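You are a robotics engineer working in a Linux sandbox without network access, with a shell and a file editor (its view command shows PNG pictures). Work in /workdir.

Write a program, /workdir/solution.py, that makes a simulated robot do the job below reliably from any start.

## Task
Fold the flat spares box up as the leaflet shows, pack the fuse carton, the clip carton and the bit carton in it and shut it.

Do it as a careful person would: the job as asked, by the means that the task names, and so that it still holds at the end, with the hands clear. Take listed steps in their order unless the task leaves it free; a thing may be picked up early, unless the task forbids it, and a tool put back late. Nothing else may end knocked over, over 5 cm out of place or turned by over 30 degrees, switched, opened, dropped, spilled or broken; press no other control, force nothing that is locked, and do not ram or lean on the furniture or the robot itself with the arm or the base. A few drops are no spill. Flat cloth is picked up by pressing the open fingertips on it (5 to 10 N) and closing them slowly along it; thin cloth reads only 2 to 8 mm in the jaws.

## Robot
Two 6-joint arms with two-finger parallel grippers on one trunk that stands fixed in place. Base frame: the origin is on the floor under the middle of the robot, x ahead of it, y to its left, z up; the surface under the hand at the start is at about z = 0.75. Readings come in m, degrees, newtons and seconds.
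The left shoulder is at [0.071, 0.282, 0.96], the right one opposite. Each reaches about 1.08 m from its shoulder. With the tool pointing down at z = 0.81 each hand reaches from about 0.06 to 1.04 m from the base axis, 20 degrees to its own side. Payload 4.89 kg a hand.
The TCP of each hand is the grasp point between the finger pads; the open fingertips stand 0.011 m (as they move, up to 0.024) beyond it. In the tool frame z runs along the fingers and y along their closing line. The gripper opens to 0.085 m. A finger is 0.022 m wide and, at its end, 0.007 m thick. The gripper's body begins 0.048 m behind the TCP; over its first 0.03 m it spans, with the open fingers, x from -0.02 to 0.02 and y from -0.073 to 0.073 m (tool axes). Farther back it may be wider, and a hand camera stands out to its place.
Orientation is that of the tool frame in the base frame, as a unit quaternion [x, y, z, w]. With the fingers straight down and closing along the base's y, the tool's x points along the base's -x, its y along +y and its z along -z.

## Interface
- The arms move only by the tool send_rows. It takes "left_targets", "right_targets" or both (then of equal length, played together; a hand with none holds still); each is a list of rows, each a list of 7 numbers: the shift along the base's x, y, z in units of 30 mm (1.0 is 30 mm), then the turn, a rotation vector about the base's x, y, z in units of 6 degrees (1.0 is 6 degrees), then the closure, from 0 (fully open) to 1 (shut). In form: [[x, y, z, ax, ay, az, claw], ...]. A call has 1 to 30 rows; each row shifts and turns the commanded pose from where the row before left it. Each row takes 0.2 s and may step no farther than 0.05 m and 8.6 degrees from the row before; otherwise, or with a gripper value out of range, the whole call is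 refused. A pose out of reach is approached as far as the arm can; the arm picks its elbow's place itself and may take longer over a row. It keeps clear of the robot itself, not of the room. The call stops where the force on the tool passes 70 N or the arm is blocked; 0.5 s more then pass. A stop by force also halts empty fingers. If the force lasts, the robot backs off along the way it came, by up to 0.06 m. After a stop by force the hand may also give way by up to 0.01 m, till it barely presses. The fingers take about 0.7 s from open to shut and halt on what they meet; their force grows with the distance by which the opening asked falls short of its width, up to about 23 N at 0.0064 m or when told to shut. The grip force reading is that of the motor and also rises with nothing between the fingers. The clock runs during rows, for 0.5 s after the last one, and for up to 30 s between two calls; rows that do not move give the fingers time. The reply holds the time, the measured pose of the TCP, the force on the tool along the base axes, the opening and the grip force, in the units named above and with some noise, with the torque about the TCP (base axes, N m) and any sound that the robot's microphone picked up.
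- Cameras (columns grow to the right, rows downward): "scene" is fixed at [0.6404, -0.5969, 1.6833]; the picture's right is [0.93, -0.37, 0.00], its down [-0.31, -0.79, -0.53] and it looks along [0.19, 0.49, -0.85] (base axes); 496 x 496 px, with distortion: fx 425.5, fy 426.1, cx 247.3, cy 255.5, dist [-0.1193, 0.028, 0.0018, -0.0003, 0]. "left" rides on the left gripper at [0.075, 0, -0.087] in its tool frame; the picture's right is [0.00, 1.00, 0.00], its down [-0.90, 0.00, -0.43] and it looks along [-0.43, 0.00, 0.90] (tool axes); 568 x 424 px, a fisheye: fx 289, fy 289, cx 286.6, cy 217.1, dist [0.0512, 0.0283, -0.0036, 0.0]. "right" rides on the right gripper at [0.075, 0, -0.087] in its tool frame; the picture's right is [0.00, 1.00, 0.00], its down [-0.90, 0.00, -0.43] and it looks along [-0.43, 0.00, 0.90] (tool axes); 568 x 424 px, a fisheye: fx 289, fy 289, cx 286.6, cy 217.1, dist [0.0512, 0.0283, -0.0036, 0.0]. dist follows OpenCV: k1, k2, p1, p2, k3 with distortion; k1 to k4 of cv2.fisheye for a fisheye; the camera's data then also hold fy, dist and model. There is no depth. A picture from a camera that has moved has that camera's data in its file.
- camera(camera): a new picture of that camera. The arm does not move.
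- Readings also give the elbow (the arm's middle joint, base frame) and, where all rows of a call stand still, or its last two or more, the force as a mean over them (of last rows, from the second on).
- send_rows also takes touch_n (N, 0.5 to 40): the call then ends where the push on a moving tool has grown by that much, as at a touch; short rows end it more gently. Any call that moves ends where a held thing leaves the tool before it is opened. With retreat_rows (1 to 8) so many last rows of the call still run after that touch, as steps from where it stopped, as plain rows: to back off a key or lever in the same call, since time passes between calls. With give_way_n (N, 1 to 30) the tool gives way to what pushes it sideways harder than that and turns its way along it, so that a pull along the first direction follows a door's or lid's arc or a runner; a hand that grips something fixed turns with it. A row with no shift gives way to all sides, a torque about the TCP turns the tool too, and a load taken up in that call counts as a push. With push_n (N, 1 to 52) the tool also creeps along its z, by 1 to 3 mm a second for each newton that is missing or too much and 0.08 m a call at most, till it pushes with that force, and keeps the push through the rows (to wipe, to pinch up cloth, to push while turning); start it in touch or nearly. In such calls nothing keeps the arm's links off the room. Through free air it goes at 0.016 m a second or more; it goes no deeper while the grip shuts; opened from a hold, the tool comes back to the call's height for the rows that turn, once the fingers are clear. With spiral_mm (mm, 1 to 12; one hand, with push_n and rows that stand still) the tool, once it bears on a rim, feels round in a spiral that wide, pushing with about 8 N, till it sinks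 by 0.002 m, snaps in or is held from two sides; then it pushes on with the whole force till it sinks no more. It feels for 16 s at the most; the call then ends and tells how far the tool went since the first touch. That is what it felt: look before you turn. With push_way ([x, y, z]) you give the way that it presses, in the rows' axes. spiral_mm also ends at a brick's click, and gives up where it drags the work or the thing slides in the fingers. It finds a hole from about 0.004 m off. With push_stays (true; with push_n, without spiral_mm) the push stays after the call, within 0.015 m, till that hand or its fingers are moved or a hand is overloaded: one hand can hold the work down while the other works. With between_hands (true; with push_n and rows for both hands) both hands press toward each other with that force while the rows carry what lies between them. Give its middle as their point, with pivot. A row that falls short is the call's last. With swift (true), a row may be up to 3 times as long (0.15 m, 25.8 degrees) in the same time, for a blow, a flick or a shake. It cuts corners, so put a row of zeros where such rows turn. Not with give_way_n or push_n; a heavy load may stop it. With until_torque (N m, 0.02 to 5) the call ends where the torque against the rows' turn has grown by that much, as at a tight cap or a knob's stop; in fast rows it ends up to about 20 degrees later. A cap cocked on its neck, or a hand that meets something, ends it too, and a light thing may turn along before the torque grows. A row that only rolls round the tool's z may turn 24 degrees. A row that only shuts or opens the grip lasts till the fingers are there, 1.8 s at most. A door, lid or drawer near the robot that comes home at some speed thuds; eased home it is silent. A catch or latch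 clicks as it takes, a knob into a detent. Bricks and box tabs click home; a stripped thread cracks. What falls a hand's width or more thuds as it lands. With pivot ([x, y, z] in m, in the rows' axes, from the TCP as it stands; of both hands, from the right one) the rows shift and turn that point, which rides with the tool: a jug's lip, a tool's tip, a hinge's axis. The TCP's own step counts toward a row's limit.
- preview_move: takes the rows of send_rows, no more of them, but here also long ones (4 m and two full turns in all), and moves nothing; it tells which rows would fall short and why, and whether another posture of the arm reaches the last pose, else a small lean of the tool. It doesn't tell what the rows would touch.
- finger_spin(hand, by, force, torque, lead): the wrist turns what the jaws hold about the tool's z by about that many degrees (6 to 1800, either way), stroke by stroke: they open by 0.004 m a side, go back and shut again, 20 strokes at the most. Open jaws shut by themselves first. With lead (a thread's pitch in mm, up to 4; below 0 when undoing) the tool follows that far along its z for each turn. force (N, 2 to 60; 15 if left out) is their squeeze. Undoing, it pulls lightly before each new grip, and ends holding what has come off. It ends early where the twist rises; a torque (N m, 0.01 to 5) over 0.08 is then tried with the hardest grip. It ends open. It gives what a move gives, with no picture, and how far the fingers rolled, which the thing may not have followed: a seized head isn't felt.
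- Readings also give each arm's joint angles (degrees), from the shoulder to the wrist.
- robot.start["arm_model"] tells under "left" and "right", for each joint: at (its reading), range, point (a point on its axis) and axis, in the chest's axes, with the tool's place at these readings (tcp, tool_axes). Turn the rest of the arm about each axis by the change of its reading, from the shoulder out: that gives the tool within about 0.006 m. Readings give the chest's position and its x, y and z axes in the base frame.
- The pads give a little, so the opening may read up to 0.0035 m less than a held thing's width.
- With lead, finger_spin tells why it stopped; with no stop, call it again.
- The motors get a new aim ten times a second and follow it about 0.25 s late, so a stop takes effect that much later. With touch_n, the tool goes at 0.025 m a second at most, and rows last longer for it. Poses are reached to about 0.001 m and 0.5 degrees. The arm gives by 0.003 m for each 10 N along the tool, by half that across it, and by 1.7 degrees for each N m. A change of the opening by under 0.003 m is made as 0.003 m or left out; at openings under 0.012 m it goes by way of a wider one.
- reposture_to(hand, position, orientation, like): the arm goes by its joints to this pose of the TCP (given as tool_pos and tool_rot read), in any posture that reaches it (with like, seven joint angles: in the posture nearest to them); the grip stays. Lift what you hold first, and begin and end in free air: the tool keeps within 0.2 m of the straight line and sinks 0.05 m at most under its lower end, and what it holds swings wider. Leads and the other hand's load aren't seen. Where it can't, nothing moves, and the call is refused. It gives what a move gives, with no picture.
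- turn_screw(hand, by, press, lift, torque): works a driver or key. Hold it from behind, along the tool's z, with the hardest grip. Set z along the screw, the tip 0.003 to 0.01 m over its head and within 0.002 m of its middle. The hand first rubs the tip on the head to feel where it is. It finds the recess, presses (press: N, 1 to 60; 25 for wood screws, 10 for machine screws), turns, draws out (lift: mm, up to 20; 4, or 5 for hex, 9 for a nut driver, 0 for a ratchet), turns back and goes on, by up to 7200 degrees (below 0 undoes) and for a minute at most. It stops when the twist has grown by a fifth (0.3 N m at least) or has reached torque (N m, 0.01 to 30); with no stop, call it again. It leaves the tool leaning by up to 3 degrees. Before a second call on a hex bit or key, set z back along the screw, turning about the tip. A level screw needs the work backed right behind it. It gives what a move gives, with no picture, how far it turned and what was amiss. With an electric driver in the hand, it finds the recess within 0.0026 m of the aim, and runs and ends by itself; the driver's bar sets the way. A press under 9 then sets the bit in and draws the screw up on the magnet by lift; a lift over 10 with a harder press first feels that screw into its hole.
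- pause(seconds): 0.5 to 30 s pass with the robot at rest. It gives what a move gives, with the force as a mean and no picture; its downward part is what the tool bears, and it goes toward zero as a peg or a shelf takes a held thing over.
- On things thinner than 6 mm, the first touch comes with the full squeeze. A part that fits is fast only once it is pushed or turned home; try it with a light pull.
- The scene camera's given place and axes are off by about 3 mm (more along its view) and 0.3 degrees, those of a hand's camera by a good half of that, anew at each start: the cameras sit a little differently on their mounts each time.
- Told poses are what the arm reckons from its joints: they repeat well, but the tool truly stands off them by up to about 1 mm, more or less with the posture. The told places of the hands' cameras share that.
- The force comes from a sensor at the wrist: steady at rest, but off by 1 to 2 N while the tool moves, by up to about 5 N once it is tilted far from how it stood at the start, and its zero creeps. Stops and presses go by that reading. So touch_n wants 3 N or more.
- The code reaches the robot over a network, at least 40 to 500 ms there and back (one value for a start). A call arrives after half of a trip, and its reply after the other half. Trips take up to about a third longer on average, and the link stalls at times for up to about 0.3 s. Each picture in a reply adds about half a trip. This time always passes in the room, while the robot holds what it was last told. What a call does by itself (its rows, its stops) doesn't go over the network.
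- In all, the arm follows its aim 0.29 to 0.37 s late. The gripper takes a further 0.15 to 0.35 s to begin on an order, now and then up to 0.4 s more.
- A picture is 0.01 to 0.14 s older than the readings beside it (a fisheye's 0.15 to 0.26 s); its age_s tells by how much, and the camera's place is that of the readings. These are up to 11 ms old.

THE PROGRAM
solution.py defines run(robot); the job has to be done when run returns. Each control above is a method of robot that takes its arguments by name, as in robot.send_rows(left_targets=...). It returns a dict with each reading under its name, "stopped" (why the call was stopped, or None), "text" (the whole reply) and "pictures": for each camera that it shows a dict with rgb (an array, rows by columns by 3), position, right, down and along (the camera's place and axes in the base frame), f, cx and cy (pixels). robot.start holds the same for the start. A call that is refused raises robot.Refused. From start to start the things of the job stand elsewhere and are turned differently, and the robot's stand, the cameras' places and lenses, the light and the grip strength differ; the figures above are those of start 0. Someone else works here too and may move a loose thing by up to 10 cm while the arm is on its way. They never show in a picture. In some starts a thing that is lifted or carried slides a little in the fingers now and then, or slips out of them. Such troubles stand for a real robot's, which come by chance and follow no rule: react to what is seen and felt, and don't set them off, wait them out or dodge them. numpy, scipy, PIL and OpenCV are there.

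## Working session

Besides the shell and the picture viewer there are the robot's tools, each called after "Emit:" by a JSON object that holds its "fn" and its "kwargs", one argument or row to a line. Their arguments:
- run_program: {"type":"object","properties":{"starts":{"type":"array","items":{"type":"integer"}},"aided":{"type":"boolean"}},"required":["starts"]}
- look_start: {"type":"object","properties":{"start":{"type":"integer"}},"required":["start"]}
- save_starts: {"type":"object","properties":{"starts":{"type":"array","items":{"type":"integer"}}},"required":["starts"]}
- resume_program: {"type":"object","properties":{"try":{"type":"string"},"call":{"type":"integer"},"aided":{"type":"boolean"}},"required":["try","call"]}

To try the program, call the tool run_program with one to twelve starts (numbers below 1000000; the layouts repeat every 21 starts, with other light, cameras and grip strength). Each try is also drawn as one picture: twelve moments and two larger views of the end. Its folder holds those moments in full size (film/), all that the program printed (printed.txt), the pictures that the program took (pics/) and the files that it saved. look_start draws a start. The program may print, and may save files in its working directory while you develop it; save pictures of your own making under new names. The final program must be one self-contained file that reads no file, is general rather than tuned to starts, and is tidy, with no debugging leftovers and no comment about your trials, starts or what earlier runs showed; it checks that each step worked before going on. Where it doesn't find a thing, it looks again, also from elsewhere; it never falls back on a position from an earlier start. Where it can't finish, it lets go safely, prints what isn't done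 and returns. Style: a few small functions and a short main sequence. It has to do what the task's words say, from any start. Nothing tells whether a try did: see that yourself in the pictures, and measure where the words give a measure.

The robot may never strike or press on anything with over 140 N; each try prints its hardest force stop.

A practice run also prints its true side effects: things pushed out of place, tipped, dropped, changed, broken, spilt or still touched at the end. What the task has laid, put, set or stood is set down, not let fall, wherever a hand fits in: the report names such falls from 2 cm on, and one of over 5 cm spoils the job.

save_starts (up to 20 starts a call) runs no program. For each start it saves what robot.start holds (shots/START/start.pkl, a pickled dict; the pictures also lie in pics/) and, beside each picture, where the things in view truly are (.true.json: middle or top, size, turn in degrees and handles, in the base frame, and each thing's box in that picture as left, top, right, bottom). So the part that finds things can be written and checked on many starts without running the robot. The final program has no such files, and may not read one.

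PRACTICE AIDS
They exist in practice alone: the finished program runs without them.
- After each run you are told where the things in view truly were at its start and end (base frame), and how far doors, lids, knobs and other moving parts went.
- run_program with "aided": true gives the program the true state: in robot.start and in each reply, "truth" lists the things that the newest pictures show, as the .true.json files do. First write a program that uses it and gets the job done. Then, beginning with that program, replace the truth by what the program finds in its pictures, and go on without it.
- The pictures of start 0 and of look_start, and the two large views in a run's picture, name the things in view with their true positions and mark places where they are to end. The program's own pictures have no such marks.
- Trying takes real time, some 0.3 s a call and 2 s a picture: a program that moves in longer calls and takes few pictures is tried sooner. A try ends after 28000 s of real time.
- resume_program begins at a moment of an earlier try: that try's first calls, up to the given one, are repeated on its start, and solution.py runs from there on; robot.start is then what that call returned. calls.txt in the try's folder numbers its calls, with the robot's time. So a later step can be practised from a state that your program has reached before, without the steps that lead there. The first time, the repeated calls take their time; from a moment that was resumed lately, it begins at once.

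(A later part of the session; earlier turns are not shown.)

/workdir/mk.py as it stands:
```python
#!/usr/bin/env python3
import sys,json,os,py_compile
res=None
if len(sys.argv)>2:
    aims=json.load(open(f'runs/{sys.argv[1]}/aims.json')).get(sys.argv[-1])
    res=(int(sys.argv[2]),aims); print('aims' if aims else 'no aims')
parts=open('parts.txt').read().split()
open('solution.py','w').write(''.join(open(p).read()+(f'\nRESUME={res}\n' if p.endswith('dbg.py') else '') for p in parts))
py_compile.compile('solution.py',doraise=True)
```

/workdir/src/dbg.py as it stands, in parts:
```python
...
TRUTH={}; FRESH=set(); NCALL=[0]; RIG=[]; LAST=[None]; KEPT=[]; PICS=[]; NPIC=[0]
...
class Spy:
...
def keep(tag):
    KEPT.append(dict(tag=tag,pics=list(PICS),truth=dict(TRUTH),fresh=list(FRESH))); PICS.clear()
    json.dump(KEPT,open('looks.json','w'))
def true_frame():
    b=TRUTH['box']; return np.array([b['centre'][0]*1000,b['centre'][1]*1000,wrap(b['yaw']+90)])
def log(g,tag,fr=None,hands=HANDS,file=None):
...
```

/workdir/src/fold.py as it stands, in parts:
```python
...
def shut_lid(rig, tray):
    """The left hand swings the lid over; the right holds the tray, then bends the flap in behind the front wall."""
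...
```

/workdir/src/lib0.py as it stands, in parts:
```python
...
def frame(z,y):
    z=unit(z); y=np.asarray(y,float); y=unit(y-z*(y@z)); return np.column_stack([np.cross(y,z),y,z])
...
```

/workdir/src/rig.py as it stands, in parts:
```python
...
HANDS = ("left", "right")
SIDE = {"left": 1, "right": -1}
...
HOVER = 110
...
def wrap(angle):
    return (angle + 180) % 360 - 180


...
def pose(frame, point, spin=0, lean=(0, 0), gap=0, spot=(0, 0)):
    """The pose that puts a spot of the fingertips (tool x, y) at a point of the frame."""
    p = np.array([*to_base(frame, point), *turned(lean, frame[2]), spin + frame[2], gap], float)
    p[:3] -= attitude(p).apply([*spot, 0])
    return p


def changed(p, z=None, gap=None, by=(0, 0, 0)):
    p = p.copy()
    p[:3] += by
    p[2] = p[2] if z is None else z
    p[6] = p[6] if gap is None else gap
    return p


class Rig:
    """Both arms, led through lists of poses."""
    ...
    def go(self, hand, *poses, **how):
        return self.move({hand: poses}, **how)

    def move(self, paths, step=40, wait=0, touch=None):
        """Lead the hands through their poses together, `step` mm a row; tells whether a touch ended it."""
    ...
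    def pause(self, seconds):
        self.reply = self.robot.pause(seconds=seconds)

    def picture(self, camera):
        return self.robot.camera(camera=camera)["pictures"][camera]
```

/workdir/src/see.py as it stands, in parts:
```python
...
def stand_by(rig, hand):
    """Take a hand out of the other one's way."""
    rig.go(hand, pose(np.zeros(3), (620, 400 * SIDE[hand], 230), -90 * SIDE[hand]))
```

Emit:
{"fn": "resume_program", "kwargs": {
  "try": "039_start19",
  "call": 165,
  "aided": true
}}

```text
start 19: the program ran to its end; ended at 452 s after 20 calls; force stops 0; side effects: none; picture: runs/040_start19/film.png
truly, at the start (base frame, m): flat spares box middle [0.765, -0.051, 0.751], turned 143.0 degrees; fuse carton middle [0.682, 0.278, 0.769], turned -123.0 degrees; flat spares box inside top [0.764, -0.053, 0.753], turned 143.0 degrees; clip carton middle [0.754, 0.239, 0.769], turned -119.0 degrees; bit carton middle [0.826, 0.2, 0.768], turned -115.0 degrees; flat spares box right back ear middle [0.61, -0.074, 0.751], turned to 0.0 degrees (shut 90.0, open 0.0); flat spares box right lid wing middle [0.552, -0.168, 0.751], turned to 0.0 degrees (shut 90.0, open 0.0); spares board middle [0.754, 0.239, 0.754], turned -119.0 degrees; flat spares box back wall middle [0.699, -0.141, 0.751], turned to -0.0 degrees (shut 90.0, open 0.0); flat spares box lid middle [0.635, -0.226, 0.751], turned to -0.0 degrees (shut 90.0, open 0.0); flat spares box right side middle [0.676, 0.015, 0.751], turned to 0.0 degrees (shut 90.0, open 0.0); flat spares box lid flap middle [0.575, -0.307, 0.751], turned to 0.0 degrees (shut 90.0, open 0.0); flat spares box left back ear middle [0.788, -0.206, 0.751], turned to 0.0 degrees (shut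 90.0, open 0.0); flat spares box left lid wing middle [0.715, -0.288, 0.751], turned to 0.0 degrees (shut 90.0, open 0.0); flat spares box right front ear middle [0.743, 0.105, 0.751], turned to -0.0 degrees (shut 90.0, open 0.0); flat spares box left side middle [0.854, -0.117, 0.751], turned to -0.0 degrees (shut 90.0, open 0.0)
truly, at the end (base frame, m): flat spares box right lid wing middle [0.706, 0.004, 0.781], turned to 95.3 degrees (shut 90.0, open 0.0); flat spares box left lid wing middle [0.676, -0.154, 0.782], turned to 96.2 degrees (shut 90.0, open 0.0); flat spares box left side middle [0.679, -0.161, 0.776], turned to 89.9 degrees (shut 90.0, open 0.0); flat spares box right side middle [0.711, 0.009, 0.776], turned to 89.9 degrees (shut 90.0, open 0.0); flat spares box lid middle [0.688, -0.074, 0.8], turned to 92.6 degrees (shut 90.0, open 0.0); flat spares box wall top middle [0.777, -0.091, 0.801], turned to 82.3 degrees (shut 90.0, open 0.0); flat spares box inner wall middle [0.773, -0.091, 0.777], turned to 96.8 degrees (shut 90.0, open 0.0); flat spares box back wall middle [0.609, -0.059, 0.776], turned to 87.4 degrees (shut 90.0, open 0.0); flat spares box front wall middle [0.78, -0.092, 0.776], turned to 89.5 degrees (shut 90.0, open 0.0); spares board middle [0.754, 0.239, 0.754], turned -119.0 degrees; big cross-head screwdriver middle [0.895, -0.575, 0.76], turned -72.0 degrees
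truly, parts that move: flat spares box right back ear turns from 90 (shut) to 0 (open) degrees: 0 at the start, -68.4 to 157 on the way, 89.4 at the end; flat spares box right lid wing turns from 90 (shut) to 0 (open) degrees: 0 at the start, 0 to 162.4 on the way, 95.3 at the end; flat spares box back wall turns from 90 (shut) to 0 (open) degrees: -0 at the start, -1.8 to 90.5 on the way, 87.4 at the end; flat spares box lid turns from 90 (shut) to 0 (open) degrees: -0 at the start, -1.7 to 92.6 on the way, 92.6 at the end; flat spares box right side turns from 90 (shut) to 0 (open) degrees: 0 at the start, 0 to 157.8 on the way, 89.9 at the end; flat spares box lid flap turns from 90 (shut) to 0 (open) degrees: 0 at the start, 0 to 106.2 on the way, 87.1 at the end; flat spares box left back ear turns from 90 (shut) to 0 (open) degrees: 0 at the start, -63.4 to 157.9 on the way, 89.4 at the end; flat spares box left lid wing turns from 90 (shut) to 0 (open) degrees: 0 at the start, 0 to 163.7 on the way, 96.2 at the end
185 shut    box(3,-0,0,h179,t0) L=90 R=90 lf=90 rf=90 lb=89 rb=89 T=82 lid=93 lw=96 rw=95 fl=87
```

```bash
cd /workdir; cat runs/040_start19/long.txt | cut -c1-220
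```

```text
167         l[-29.1 167.7 230.7]g0 f[-0.3 -0.5  0.8] r[ 83.1 -77.5  66. ]g31 f[0.2 0.8 1. ] box(0,0,1,h-180,t0) L=90 R=90 lf=90 rf=90 lb=90 rb=89 F=90 T=82 I=97
168         l[-29.2 167.7 230.7]g0 f[-0.2 -0.3  0.5] r[ 83.  -45.5  28. ]g31 f[-0.5  0.   0. ] box(0,0,1,h-180,t0) L=90 R=90 lf=90 rf=90 lb=90 rb=89 F=90 T=82 I=97
169         l[-29.1 167.7 230.7]g0 f[ 0.1 -0.2  0.8] r[ 82.4 -46.5  28.7]g10 f[-0.3  0.1 -0.5] box(-1,-0,1,h-180,t0) L=90 R=90 lf=90 rf=90 lb=90 rb=89 F=90 T=82 I=98
170         l[-29.3 167.7 230.8]g0 f[-0.2 -0.1  0.7] r[ 82.4 -46.1  28.2]g10 f[-1.5  0.1  6. ] box(-1,-0,1,h-180,t0) L=90 R=90 lf=90 rf=90 lb=90 rb=89 F=90 T=82 I=98
171         l[-301.9   15.2  -21.5]g0 f[-1.8  0.5  1. ] r[ 82.9 -46.1  28.2]g10 f[-2.  -0.4  6.3] box(0,0,1,h-180,t0) L=90 lf=90 rf=90 lb=90 F=90 T=82 I=98 lw=96 rw=95 fl=68
172         l[-157.1   14.5  162.8]g0 f[-1.   0.4  1.8] r[ 83.6 -46.   28. ]g10 f[-0.   0.2  5.2] box(1,0,0,h-180,t0) L=90 lf=90 rf=90 lb=90 F=90 T=82 I=98 lid=11 lw=96 rw=95 fl=61
173         l[-45.8  14.5  85.3]g0 f[-1.5 -0.1  2.1] r[ 83.6 -46.   27.9]g10 f[-0.2 -0.4  4.5] box(1,0,0,h-180,t0) L=90 lf=90 rb=90 F=90 T=82 I=98 B=90 lid=53 lw=96 rw=95 fl=61
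174         l[-45.5  14.4  85.7]g0 f[-0.9  0.3  2.3] r[ 84.1 -45.2  27.8]g28 f[-0.1  0.4 -0.2] box(1,0,0,h-180,t0) L=90 lf=90 rb=90 F=90 T=82 I=97 B=90 lid=53 lw=96 rw=95 fl=61
175         l[-45.4  14.4  85.5]g0 f[-1.1  0.9  1.9] r[ 83.6 -91.5  81.3]g28 f[-0.3  0.   0. ] box(1,0,0,h-180,t0) L=90 R=90 lf=90 lb=90 rb=90 T=82 B=90 lid=53 lw=96 rw=95 fl=61
176         l[-45.5  14.4  85.6]g0 f[-1.1  0.   2.2] r[136.1 -19.9  58. ]g0 f[0. 0. 0.] box(1,0,0,h-180,t0) lf=90 rf=90 rb=90 F=90 T=82 I=97 B=90 lid=53 lw=96 rw=95 fl=61
177         l[-37.6  14.8  67.9]g0 f[-0.2 -0.4  2.5] r[136.1 -19.9  57.3]g0 f[-0.1 -0.2 -0.5] box(2,0,0,h-180,t0) R=90 lf=90 lb=90 rb=90 F=90 T=82 I=97 B=90 lid=73 rw=95 fl=61
178         l[-38.3  14.5  69.8]g0 f[-3.4 -0.2  7.1] r[ 89.3 -19.9  56.3]g0 f[ 3.   0.5 -1. ] box(2,0,0,h179,t0) R=90 lf=90 rf=90 rb=90 F=90 T=82 I=97 B=90 lid=71 rw=95 fl=97
179         l[-37.1  14.7  60.6]g0 f[-2.1 -0.4  5.7] r[ 89.2 -19.9  56.7]g0 f[ 1.9  0.2 -1.3] box(3,-0,0,h179,t0) R=90 lf=90 rf=90 rb=90 F=90 T=82 I=97 B=89 lid=82 rw=95 fl=94
180         l[-36.9  14.6  59.7]g0 f[-1.1 -0.3  3.3] r[131.5 -19.7 110.1]g0 f[ 1.2  0.8 -0.9] box(3,-0,0,h179,t0) R=90 lb=90 rb=90 F=90 T=82 I=97 B=88 lid=84 lw=96 rw=95 fl=93
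181         l[-37.1  14.7  51.4]g0 f[-0.2  0.3  2.9] r[131.6 -19.7 110.2]g0 f[ 1.1  1.  -0.5] box(3,-0,0,h179,t0) L=90 R=90 lb=90 rb=90 F=90 T=82 B=88 lid=92 lw=96 rw=95 fl=87
182         l[-36.9  14.7 110.9]g0 f[ 0.2 -0.3  0.4] r[131.7 -19.7 110.1]g0 f[ 1.1  0.7 -0.5] box(3,-0,0,h179,t0) R=90 lf=90 lb=89 rb=89 F=90 T=82 I=97 B=87 lid=93 rw=95 fl=87
183         l[-29.6 166.9 229.2]g0 f[0.1 0.  0.7] r[  30.1 -167.5  229.8]g0 f[-0.2  0.9 -0.6] box(3,-0,0,h179,t0) L=90 R=90 lf=90 rf=90 lb=89 rb=89 T=82 lid=93 lw=96 rw=95 fl=87
185 shut    box(3,-0,0,h179,t0) L=90 R=90 lf=90 rf=90 lb=89 rb=89 T=82 lid=93 lw=96 rw=95 fl=87
```

```bash
cd /workdir
cat > exp1.py <<'E'
import sys
def flipped(frame):
    return np.array([*frame[:2], wrap(frame[2] + 180)])
def views(rig,fr):
    for z,apart,gap in ((230,170,85),(300,140,85),(330,150,0)):
        rig.move({h:pose(np.zeros(3),(fr[0],fr[1]+SIDE[h]*apart,z),-90*SIDE[h],gap=gap) for h in HANDS},wait=3)
        for h in HANDS: rig.picture(h)
        keep('v')
def run(robot):
    rig=Rig(Spy(robot)); RIG.append(rig); rig.picture('left'); keep('x'); fr=flipped(true_frame()); LAST[0]=fr
    views(rig,fr); stand_by(rig,'left')
    top=pose(fr,(80,0,58),90)
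    rig.go('right',changed(top,z=HOVER),top)
    for z in (48,45,43):
        rig.go('right',changed(top,z=z),step=2,wait=2)
    rig.go('right',changed(top,z=HOVER))
    try: shut_lid(rig,fr)
    except Failed as e: print('FAILED',e)
    views(rig,fr); log(rig,'shut',fr,[]); rig.pause(30); rig.picture('scene'); rig.picture('left'); print([(n,TRUTH[n]['now']) for n in ('lid','back wall','lid flap')])
E
./mk.py 039_start19 165 163
```

```text
aims
```

Emit:
{"fn": "resume_program", "kwargs": {
  "try": "039_start19",
  "call": 165,
  "aided": true
}}

```text
start 19: the program ran to its end; ended at 503 s after 44 calls; force stops 0; side effects: none; picture: runs/041_start19/film.png
truly, at the start (base frame, m): flat spares box middle [0.765, -0.051, 0.751], turned 143.0 degrees; fuse carton middle [0.682, 0.278, 0.769], turned -123.0 degrees; flat spares box inside top [0.764, -0.053, 0.753], turned 143.0 degrees; clip carton middle [0.754, 0.239, 0.769], turned -119.0 degrees; bit carton middle [0.826, 0.2, 0.768], turned -115.0 degrees; flat spares box right back ear middle [0.61, -0.074, 0.751], turned to 0.0 degrees (shut 90.0, open 0.0); flat spares box right lid wing middle [0.552, -0.168, 0.751], turned to 0.0 degrees (shut 90.0, open 0.0); spares board middle [0.754, 0.239, 0.754], turned -119.0 degrees; flat spares box back wall middle [0.699, -0.141, 0.751], turned to -0.0 degrees (shut 90.0, open 0.0); flat spares box lid middle [0.635, -0.226, 0.751], turned to -0.0 degrees (shut 90.0, open 0.0); flat spares box right side middle [0.676, 0.015, 0.751], turned to 0.0 degrees (shut 90.0, open 0.0); flat spares box lid flap middle [0.575, -0.307, 0.751], turned to 0.0 degrees (shut 90.0, open 0.0); flat spares box left back ear middle [0.788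, -0.206, 0.751], turned to 0.0 degrees (shut 90.0, open 0.0); flat spares box left lid wing middle [0.715, -0.288, 0.751], turned to 0.0 degrees (shut 90.0, open 0.0); flat spares box right front ear middle [0.743, 0.105, 0.751], turned to -0.0 degrees (shut 90.0, open 0.0); flat spares box left side middle [0.854, -0.117, 0.751], turned to -0.0 degrees (shut 90.0, open 0.0)
truly, at the end (base frame, m): flat spares box left lid wing middle [0.676, -0.154, 0.782], turned to 96.1 degrees (shut 90.0, open 0.0); flat spares box right lid wing middle [0.707, 0.004, 0.782], turned to 95.3 degrees (shut 90.0, open 0.0); flat spares box left side middle [0.679, -0.161, 0.776], turned to 89.9 degrees (shut 90.0, open 0.0); flat spares box right side middle [0.712, 0.009, 0.776], turned to 89.9 degrees (shut 90.0, open 0.0); flat spares box lid middle [0.688, -0.074, 0.801], turned to 92.2 degrees (shut 90.0, open 0.0); flat spares box wall top middle [0.777, -0.092, 0.801], turned to 84.0 degrees (shut 90.0, open 0.0); flat spares box inner wall middle [0.773, -0.091, 0.777], turned to 95.1 degrees (shut 90.0, open 0.0); flat spares box front wall middle [0.78, -0.092, 0.776], turned to 89.4 degrees (shut 90.0, open 0.0); flat spares box back wall middle [0.609, -0.059, 0.776], turned to 87.4 degrees (shut 90.0, open 0.0); spares board middle [0.754, 0.239, 0.754], turned -119.0 degrees
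truly, parts that move: flat spares box right back ear turns from 90 (shut) to 0 (open) degrees: 0 at the start, 0 to 90.1 on the way, 89.4 at the end; flat spares box right lid wing turns from 90 (shut) to 0 (open) degrees: 0 at the start, 0 to 95.4 on the way, 95.3 at the end; flat spares box back wall turns from 90 (shut) to 0 (open) degrees: -0 at the start, -1.5 to 90.5 on the way, 87.4 at the end; flat spares box lid turns from 90 (shut) to 0 (open) degrees: -0 at the start, -1.8 to 92.2 on the way, 92.2 at the end; flat spares box right side turns from 90 (shut) to 0 (open) degrees: 0 at the start, 0 to 90 on the way, 89.9 at the end; flat spares box lid flap turns from 90 (shut) to 0 (open) degrees: 0 at the start, 0 to 96.3 on the way, 87.4 at the end; flat spares box left back ear turns from 90 (shut) to 0 (open) degrees: 0 at the start, 0 to 90.1 on the way, 89.4 at the end; flat spares box left lid wing turns from 90 (shut) to 0 (open) degrees: 0 at the start, 0 to 96.2 on the way, 96.1 at the end
206 shut    box(3,-0,0,h179,t0) L=90 R=90 lb=89 rb=89 F=89 T=84 I=95 lid=92 lw=96 rw=95 fl=87
[('lid', 92.2), ('back wall', 87.4), ('lid flap', 87.4)]
```

```bash
cd /workdir; head -12 runs/041_start19/long.txt | cut -c1-220; tail -7 runs/041_start19/long.txt | cut -c1-220; python3 -c "
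from PIL import Image
import glob,numpy as np
f=sorted(glob.glob('runs/041_start19/pics/*.png'))[-14:-2]
print(f)
a=[np.array(Image.open(x).convert('RGB')) for x in f]
im=np.vstack([np.hstack([a[2*i],a[2*i+1],a[6+2*i],a[7+2*i]]) for i in range(3)])
Image.fromarray(im).resize((1818,1018),Image.LANCZOS).save('v/a.png')
"
```

```text
167         l[-29.  167.5 216.7]g85 f[ 0.2 -0.3  0.4] r[  30.4 -167.   217.1]g85 f[ 0.1  0.2 -0.6] box(0,0,1,h-180,t0) L=90 R=90 lb=90 rb=89 F=90 T=82 I=97 lw=96 rw=95
170         l[-24.7 137.4 300.3]g85 f[ 0.1 -0.5  0.2] r[  24.1 -138.2  299.7]g85 f[-0.1  0.8  0. ] box(0,0,1,h-180,t0) L=90 R=90 lb=90 rb=89 F=90 T=82 I=97 lw=96 rw=95
173         l[-25.3 148.  342.4]g0 f[-0.3 -0.4  0.6] r[  25.7 -147.6  343.3]g0 f[ 0.1  0.2 -0.4] box(0,0,1,h-180,t0) L=90 R=90 lb=90 rb=89 F=90 T=82 I=97 lw=96 rw=95
176         l[-154.2  455.5  230.4]g0 f[ 0.7 -0.5  0.8] r[  25.6 -147.   330.4]g0 f[-0.1  0.2 -0.6] box(0,0,1,h-180,t0) L=90 R=90 lb=90 rb=89 F=90 T=82 I=97 lw=96
177         l[-154.4  455.1  230.7]g0 f[ 0.2 -0.5  0.7] r[80.  -0.6 57.7]g0 f[0.4 1.1 0.4] box(0,0,1,h-180,t0) L=90 R=90 lb=90 rb=89 F=90 T=82 I=97 lid=-2 lw=96 rw=95
178         l[-154.6  455.   230.8]g0 f[ 0.2 -0.3  0.6] r[80.2 -1.1 52.1]g0 f[-1.9 -0.2  8.9] box(0,0,1,h-180,t0) L=90 R=90 lb=90 rb=89 F=90 T=82 I=97 lid=-2 lw=96 rw=95
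179         l[-154.7  455.   230.9]g0 f[ 0.5 -0.4  0.5] r[80.3 -1.1 52. ]g0 f[-3.  -1.  12.6] box(0,0,1,h-180,t0) L=90 R=90 lb=90 rb=89 F=89 T=82 I=97 lid=-2 lw=96 rw=95
180         l[-154.5  454.9  231. ]g0 f[ 0.3 -0.2  0.8] r[80.3 -1.1 51.8]g0 f[-4.  -1.2 16.7] box(1,0,1,h-180,t0) L=90 R=90 lb=90 rb=89 F=89 T=84 I=96 lid=-2 lw=96 rw=95
181         l[-154.   454.9  230.6]g0 f[ 0.3 -0.1  0.8] r[ 80.   -1.  109.8]g0 f[-0.1  0.6 -0.1] box(1,0,1,h-180,t0) L=90 R=90 lb=90 rb=89 F=89 T=84 I=95 lid=-2
182         l[-154.2  455.1  230.6]g0 f[ 0.2 -0.3  0.6] r[ 82.8 -77.5  65.6]g32 f[ 0.2 -0.3  0.4] box(1,0,1,h-180,t0) L=90 R=90 lb=90 rb=89 F=89 T=84 I=95 lid=-2 lw=96
183         l[-154.2  455.   230.6]g0 f[-0.2 -0.2  0.7] r[ 82.2 -45.9  28.2]g32 f[-0.1  0.5  0.7] box(1,0,1,h-180,t0) L=90 R=90 lb=90 rb=89 F=89 T=84 I=95 lid=-2 lw=96
184         l[-154.1  455.1  230.6]g0 f[-0.5 -0.2  0.7] r[ 82.3 -46.   28.1]g10 f[0.5 0.4 0.4] box(-1,-0,1,h-180,t0) L=90 R=90 lb=90 rb=89 F=90 T=84 I=96 lid=-2 lw=96
196         l[-37.1  14.8  52. ]g0 f[-0.3 -0.2  2.3] r[131.9 -19.  110.1]g0 f[ 0.4  0.1 -1.1] box(3,-0,0,h179,t0) L=90 R=90 lb=90 rb=90 F=89 T=84 B=88 lid=92 lw=96 rw=95 fl=88
197         l[-36.9  14.7 110.8]g0 f[ 0.  -0.1  0.5] r[131.9 -19.  110. ]g0 f[ 0.4  0.6 -1.2] box(3,-0,0,h179,t0) R=90 lb=89 rb=89 F=89 T=84 I=95 B=87 lid=92 lw=96 rw=95 fl=87
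198         l[-29.3 167.7 217. ]g85 f[ 0.1 -0.5  0.4] r[  29.1 -167.4  216.4]g85 f[-0.7  0.2 -0.7] box(3,-0,0,h179,t0) L=90 R=90 lb=89 rb=89 F=89 T=84 I=95 lid=92 lw=96 rw=95 fl=87
201         l[-24.1 137.8 299.9]g85 f[0.3 0.1 0.6] r[  24.8 -138.7  300.6]g85 f[ 0.1 -0.1 -0.3] box(3,-0,0,h179,t0) L=90 R=90 lb=89 rb=89 T=84 I=95 B=87 lid=92 lw=96 rw=95 fl=87
204         l[-26.4 147.4 343.4]g0 f[0.1 0.  0.1] r[  25.8 -146.9  342.4]g0 f[-0.5  0.6 -1.1] box(3,-0,0,h179,t0) L=90 R=90 lb=89 rb=89 F=89 T=84 I=95 lid=92 lw=96 rw=95 fl=87
206 shut    box(3,-0,0,h179,t0) L=90 R=90 lb=89 rb=89 F=89 T=84 I=95 lid=92 lw=96 rw=95 fl=87
207         l[-26.4 147.4 330.4]g0 f[-0.1  0.1  0.4] r[  25.8 -146.9  329.4]g0 f[ 0.2  0.6 -0.8] box(3,-0,0,h179,t0) L=90 R=90 lb=89 rb=89 F=89 T=84 I=95 lid=92 lw=96 rw=95 fl=87
['runs/041_start19/pics/203_left.png', 'runs/041_start19/pics/204_right.png', 'runs/041_start19/pics/206_left.png', 'runs/041_start19/pics/207_right.png', 'runs/041_start19/pics/209_left.png', 'runs/041_start19/pics/210_right.png', 'runs/041_start19/pics/237_left.png', 'runs/041_start19/pics/238_right.png', 'runs/041_start19/pics/240_left.png', 'runs/041_start19/pics/241_right.png', 'runs/041_start19/pics/243_left.png', 'runs/041_start19/pics/244_right.png']
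```

View /workdir/v/a.png

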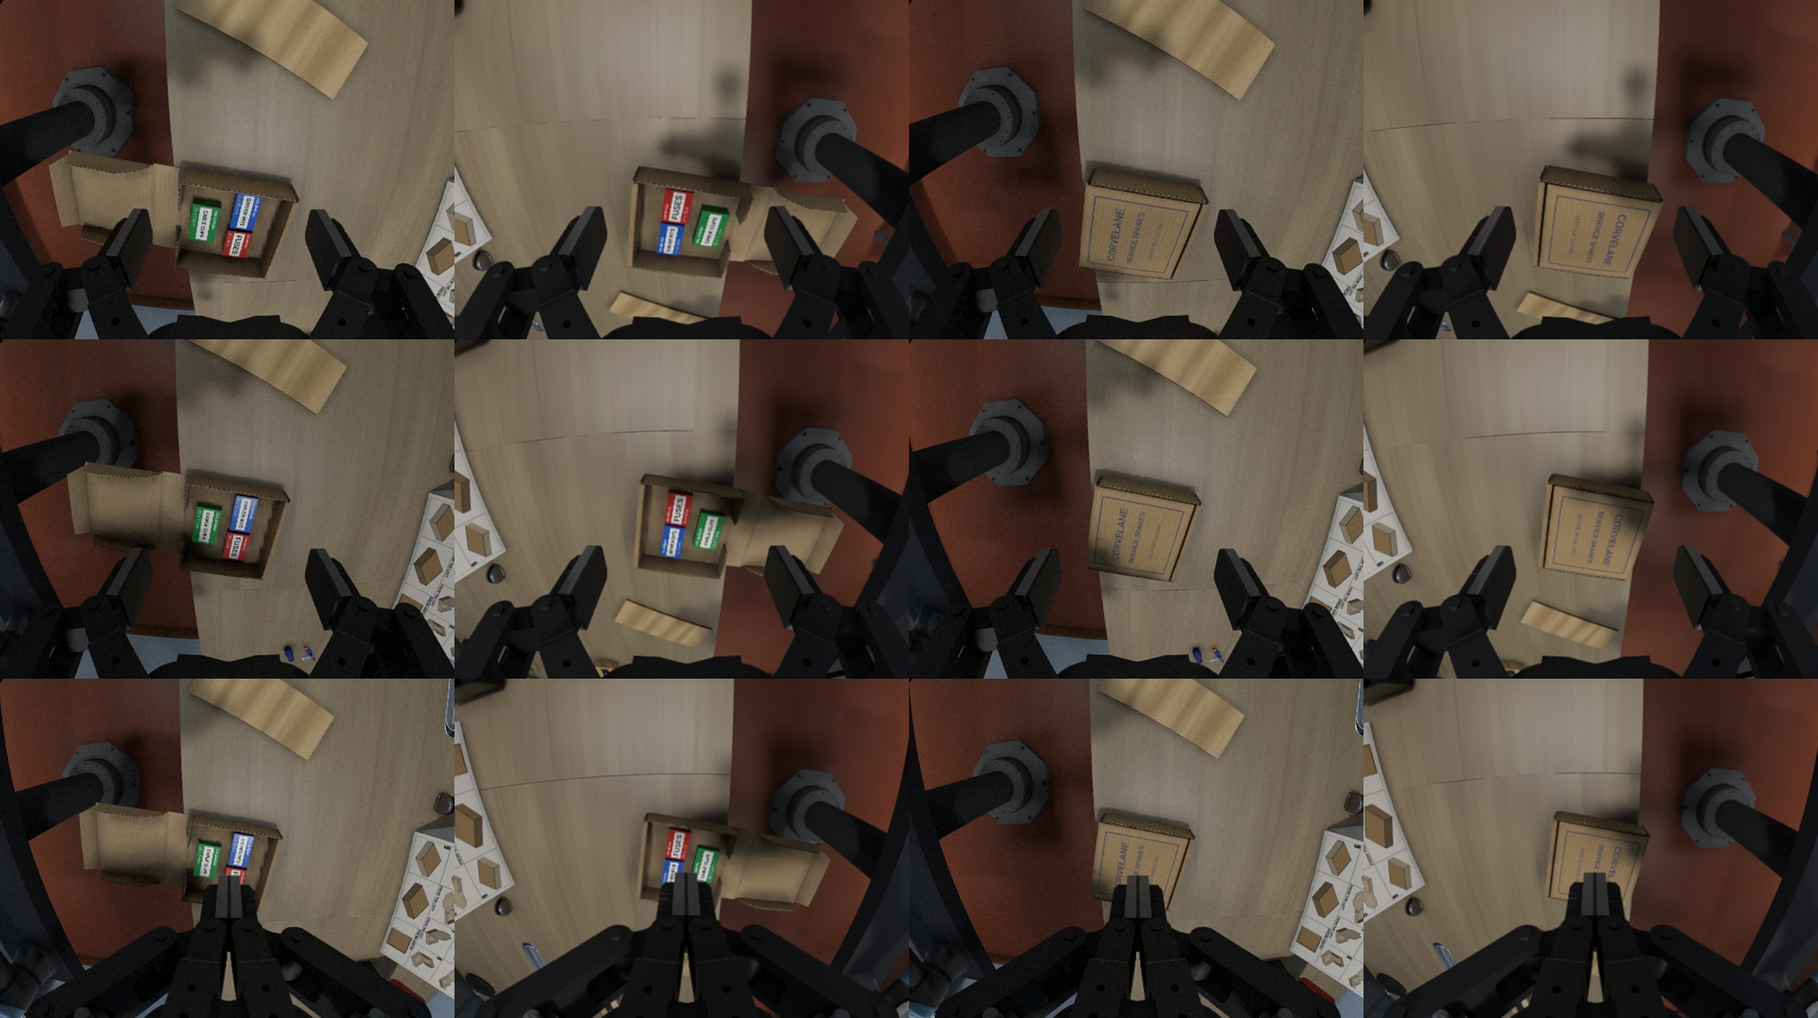

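```bash
cd /workdir && cat parts.txt && cat mk.py
```

```text
src/rig.py src/see.py src/fold.py src/dbg.py exp1.py
#!/usr/bin/env python3
import sys,json,os,py_compile
res=None
if len(sys.argv)>2:
    aims=json.load(open(f'runs/{sys.argv[1]}/aims.json')).get(sys.argv[-1])
    res=(int(sys.argv[2]),aims); print('aims' if aims else 'no aims')
parts=open('parts.txt').read().split()
open('solution.py','w').write(''.join(open(p).read()+(f'\nRESUME={res}\n' if p.endswith('dbg.py') else '') for p in parts))
py_compile.compile('solution.py',doraise=True)
```

```bash
cd /workdir && cat src/rig.py src/see.py
```

```text
import re

import cv2
import numpy as np
from scipy.spatial.transform import Rotation

# Lengths are in mm and angles in degrees; heights count from the table top.
TABLE = 750.0
HANDS = ("left", "right")
SIDE = {"left": 1, "right": -1}
OTHER = {"left": "right", "right": "left"}
DOWN = Rotation.from_quat([0, 1, 0, 0])
SHOULDER = {"left": np.array([60, 420]), "right": np.array([60, -420])}
REACH = 890
PAD = (11, 7.5)  # half the width and half the thickness of the shut fingertips
HOVER = 110


class Failed(Exception):
    """A step did not work and cannot be made good."""


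def way(angle):
    return np.array([np.cos(np.radians(angle)), np.sin(np.radians(angle))])


def turned(xy, angle):
    c, s = way(angle)
    return np.asarray(xy, float) @ np.array([[c, s], [-s, c]])


def wrap(angle):
    return (angle + 180) % 360 - 180


def to_base(frame, points):
    """Points of a frame (x, y, heading) that lies on the table, in the robot's axes."""
    points = np.array(points, float)
    points[..., :2] = turned(points[..., :2], frame[2]) + frame[:2]
    return points


def to_frame(frame, points):
    points = np.array(points, float)
    points[..., :2] = turned(points[..., :2] - frame[:2], -frame[2])
    return points


# A pose is [x, y, z of the middle of the fingertips, lean of the wrist toward x and y, spin, gap].
def attitude(p):
    lean = Rotation.from_rotvec([-p[4], p[3], 0], degrees=True)
    return lean * Rotation.from_euler("z", p[5], degrees=True) * DOWN


def tip_reach(gap):
    """How far the fingertips stand beyond the TCP."""
    return np.sqrt(57.5 ** 2 - (gap / 2 - 5.7) ** 2) - 33


def tcp(p):
    return p[:3] - attitude(p).apply([0, 0, tip_reach(p[6])])


def heel(p):
    """How far the lowest corner of the shut fingertips lies under their middle."""
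    return np.abs(attitude(p).as_matrix()[2, :2]) @ PAD


def pose(frame, point, spin=0, lean=(0, 0), gap=0, spot=(0, 0)):
    """The pose that puts a spot of the fingertips (tool x, y) at a point of the frame."""
    p = np.array([*to_base(frame, point), *turned(lean, frame[2]), spin + frame[2], gap], float)
    p[:3] -= attitude(p).apply([*spot, 0])
    return p


def changed(p, z=None, gap=None, by=(0, 0, 0)):
    p = p.copy()
    p[:3] += by
    p[2] = p[2] if z is None else z
    p[6] = p[6] if gap is None else gap
    return p


class Rig:
    """Both arms, led through lists of poses."""

    def __init__(self, robot):
        self.robot = robot
        self.reply = robot.start
        self.aim = {h: np.array([0, 0, 0, 0, 0, 0, self.gap(h)]) for h in HANDS}
        self.aim = {h: self.at(h) for h in HANDS}

    def gap(self, hand):
        return 1000 * self.reply[hand + "_finger_gap"]

    def force(self, hand):
        return np.array(self.reply[hand + "_ft_force"])

    def at(self, hand):
        """The measured pose, with the opening that was asked."""
        spin, gap = self.aim[hand][5:]
        turn = Rotation.from_quat(self.reply[hand + "_tool_rot"])
        along = turn.apply([0, 0, 1])
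        tip = 1000 * np.array(self.reply[hand + "_tool_pos"]) + along * tip_reach(gap) - [0, 0, TABLE]
        lean = -along[:2] / (np.hypot(*along[:2]) + 1e-9) * np.degrees(np.arccos(np.clip(-along[2], -1, 1)))
        p = np.array([*tip, *lean, spin, gap])
        p[5] += (attitude(p).inv() * turn).as_rotvec(degrees=True) @ [0, 0, -1]
        return p

    def go(self, hand, *poses, **how):
        return self.move({hand: poses}, **how)

    def move(self, paths, step=40, wait=0, touch=None):
        """Lead the hands through their poses together, `step` mm a row; tells whether a touch ended it."""
        paths = {h: np.atleast_2d(p) for h, p in paths.items()}
        self.aim.update({h: self.at(h) for h in paths if self.aim[h][2] > 85})
        track = {h: [self.aim[h]] for h in paths}
        for i in range(max(map(len, paths.values()))):
            legs = {h: (track[h][-1], p[min(i, len(p) - 1)]) for h, p in paths.items()}
            n = max(max(np.linalg.norm(tcp(b) - tcp(a)) / step, (np.hypot(*(b - a)[3:5]) + abs(b - a)[5]) / 8, 1)
                    for a, b in legs.values())
            for h, (a, b) in legs.items():
                track[h] += list(np.linspace(a, b, int(np.ceil(n - 1e-6)) + 1)[1:])
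        track = {h: t + t[-1:] * wait for h, t in track.items()}
        extra = {"touch_n": touch} if touch else {}
        for i in range(0, max(map(len, track.values())) - 1, 30):
            part = {h: t[i:i + 31] for h, t in track.items()}
            rows = {h + "_targets": list(map(self.row, t, t[1:])) for h, t in part.items()}
            self.reply = self.robot.send_rows(**rows, **extra)
            self.aim.update({h: t[-1] for h, t in part.items()})
            stop = self.reply["stopped"]
            if stop or "out of reach" in self.reply["text"]:
                asked = dict(self.aim)
                self.aim.update({h: self.at(h) for h in (HANDS if stop else part)})
                if stop and "left the tool" in stop:
                    row = i + int(re.search(r"row (\d+)", stop)[1])
                    return self.move({h: track[h][row:] if h in track else asked[h] for h in HANDS}, step, 0, touch)
                if stop and "as much as was asked" in stop:
                    return True
                raise Failed(stop or "a pose is out of reach")
        return False

    @staticmethod
    def row(a, b):
        turn = (attitude(b) * attitude(a).inv()).as_rotvec(degrees=True)
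        return [float(v) for v in (*(tcp(b) - tcp(a)) / 30, *turn / 6, np.clip(1 - b[6] / 85, 0, 1))]

    def pause(self, seconds):
        self.reply = self.robot.pause(seconds=seconds)

    def picture(self, camera):
        return self.robot.camera(camera=camera)["pictures"][camera]


# ---------------------------------------------------------------- the things, in their own frames
# The box's frame lies in the middle of its bottom, with x toward the lid; outlines give the half with y > 0.
MID = 1.4  # half the card's thickness
BLANK = [(-190, 0), (-190, 82), (-142.5, 84), (-143.5, 125), (-123, 134.5), (120, 134.5), (139.5, 125), (140, 90),
         (148, 97), (160, 107), (175, 116), (189, 123), (277, 123), (292, 84), (300, 77), (339.5, 65), (339.5, 0)]
MIDDLE = np.array([75.0, 0])
BOARD = 9
CARTONS = {"clip": (75, 46, 21), "fuse": (60, 44, 20), "bit": (70, 40, 19)}
SLOTS = {"clip": (-42, 0), "fuse": (20, -36), "bit": (20, 36)}


def outline(half, bottom, top, spacing=12):
    """Rows of x, y, outward normal, bottom and top along an outline and its mirror image."""
    rows = []
    for a, b in zip(np.array(half, float), np.array(half[1:], float)):
        length = np.linalg.norm(b - a)
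        n = max(round(length / spacing), 1)
        rows += [(*(a + (b - a) * (i + 0.5) / n), *turned((b - a) / length, 90), bottom, top) for i in range(n)]
    return np.vstack([rows, np.array(rows) * [1, -1, 1, -1, 1, 1]])


def look(rig, x, y, height=230, apart=170):
    """Raise both hands on either side of a spot and take their pictures."""
    poses = {h: pose(np.zeros(3), (min(x, 740), y + SIDE[h] * apart, height), -90 * SIDE[h]) for h in HANDS}
    rig.move({h: [changed(rig.aim[h], z=max(rig.aim[h][2], HOVER)), p] for h, p in poses.items()}, wait=2)
    return [rig.picture(h) for h in HANDS]


def stand_by(rig, hand):
    """Take a hand out of the other one's way."""
    rig.go(hand, pose(np.zeros(3), (620, 400 * SIDE[hand], 230), -90 * SIDE[hand]))
```

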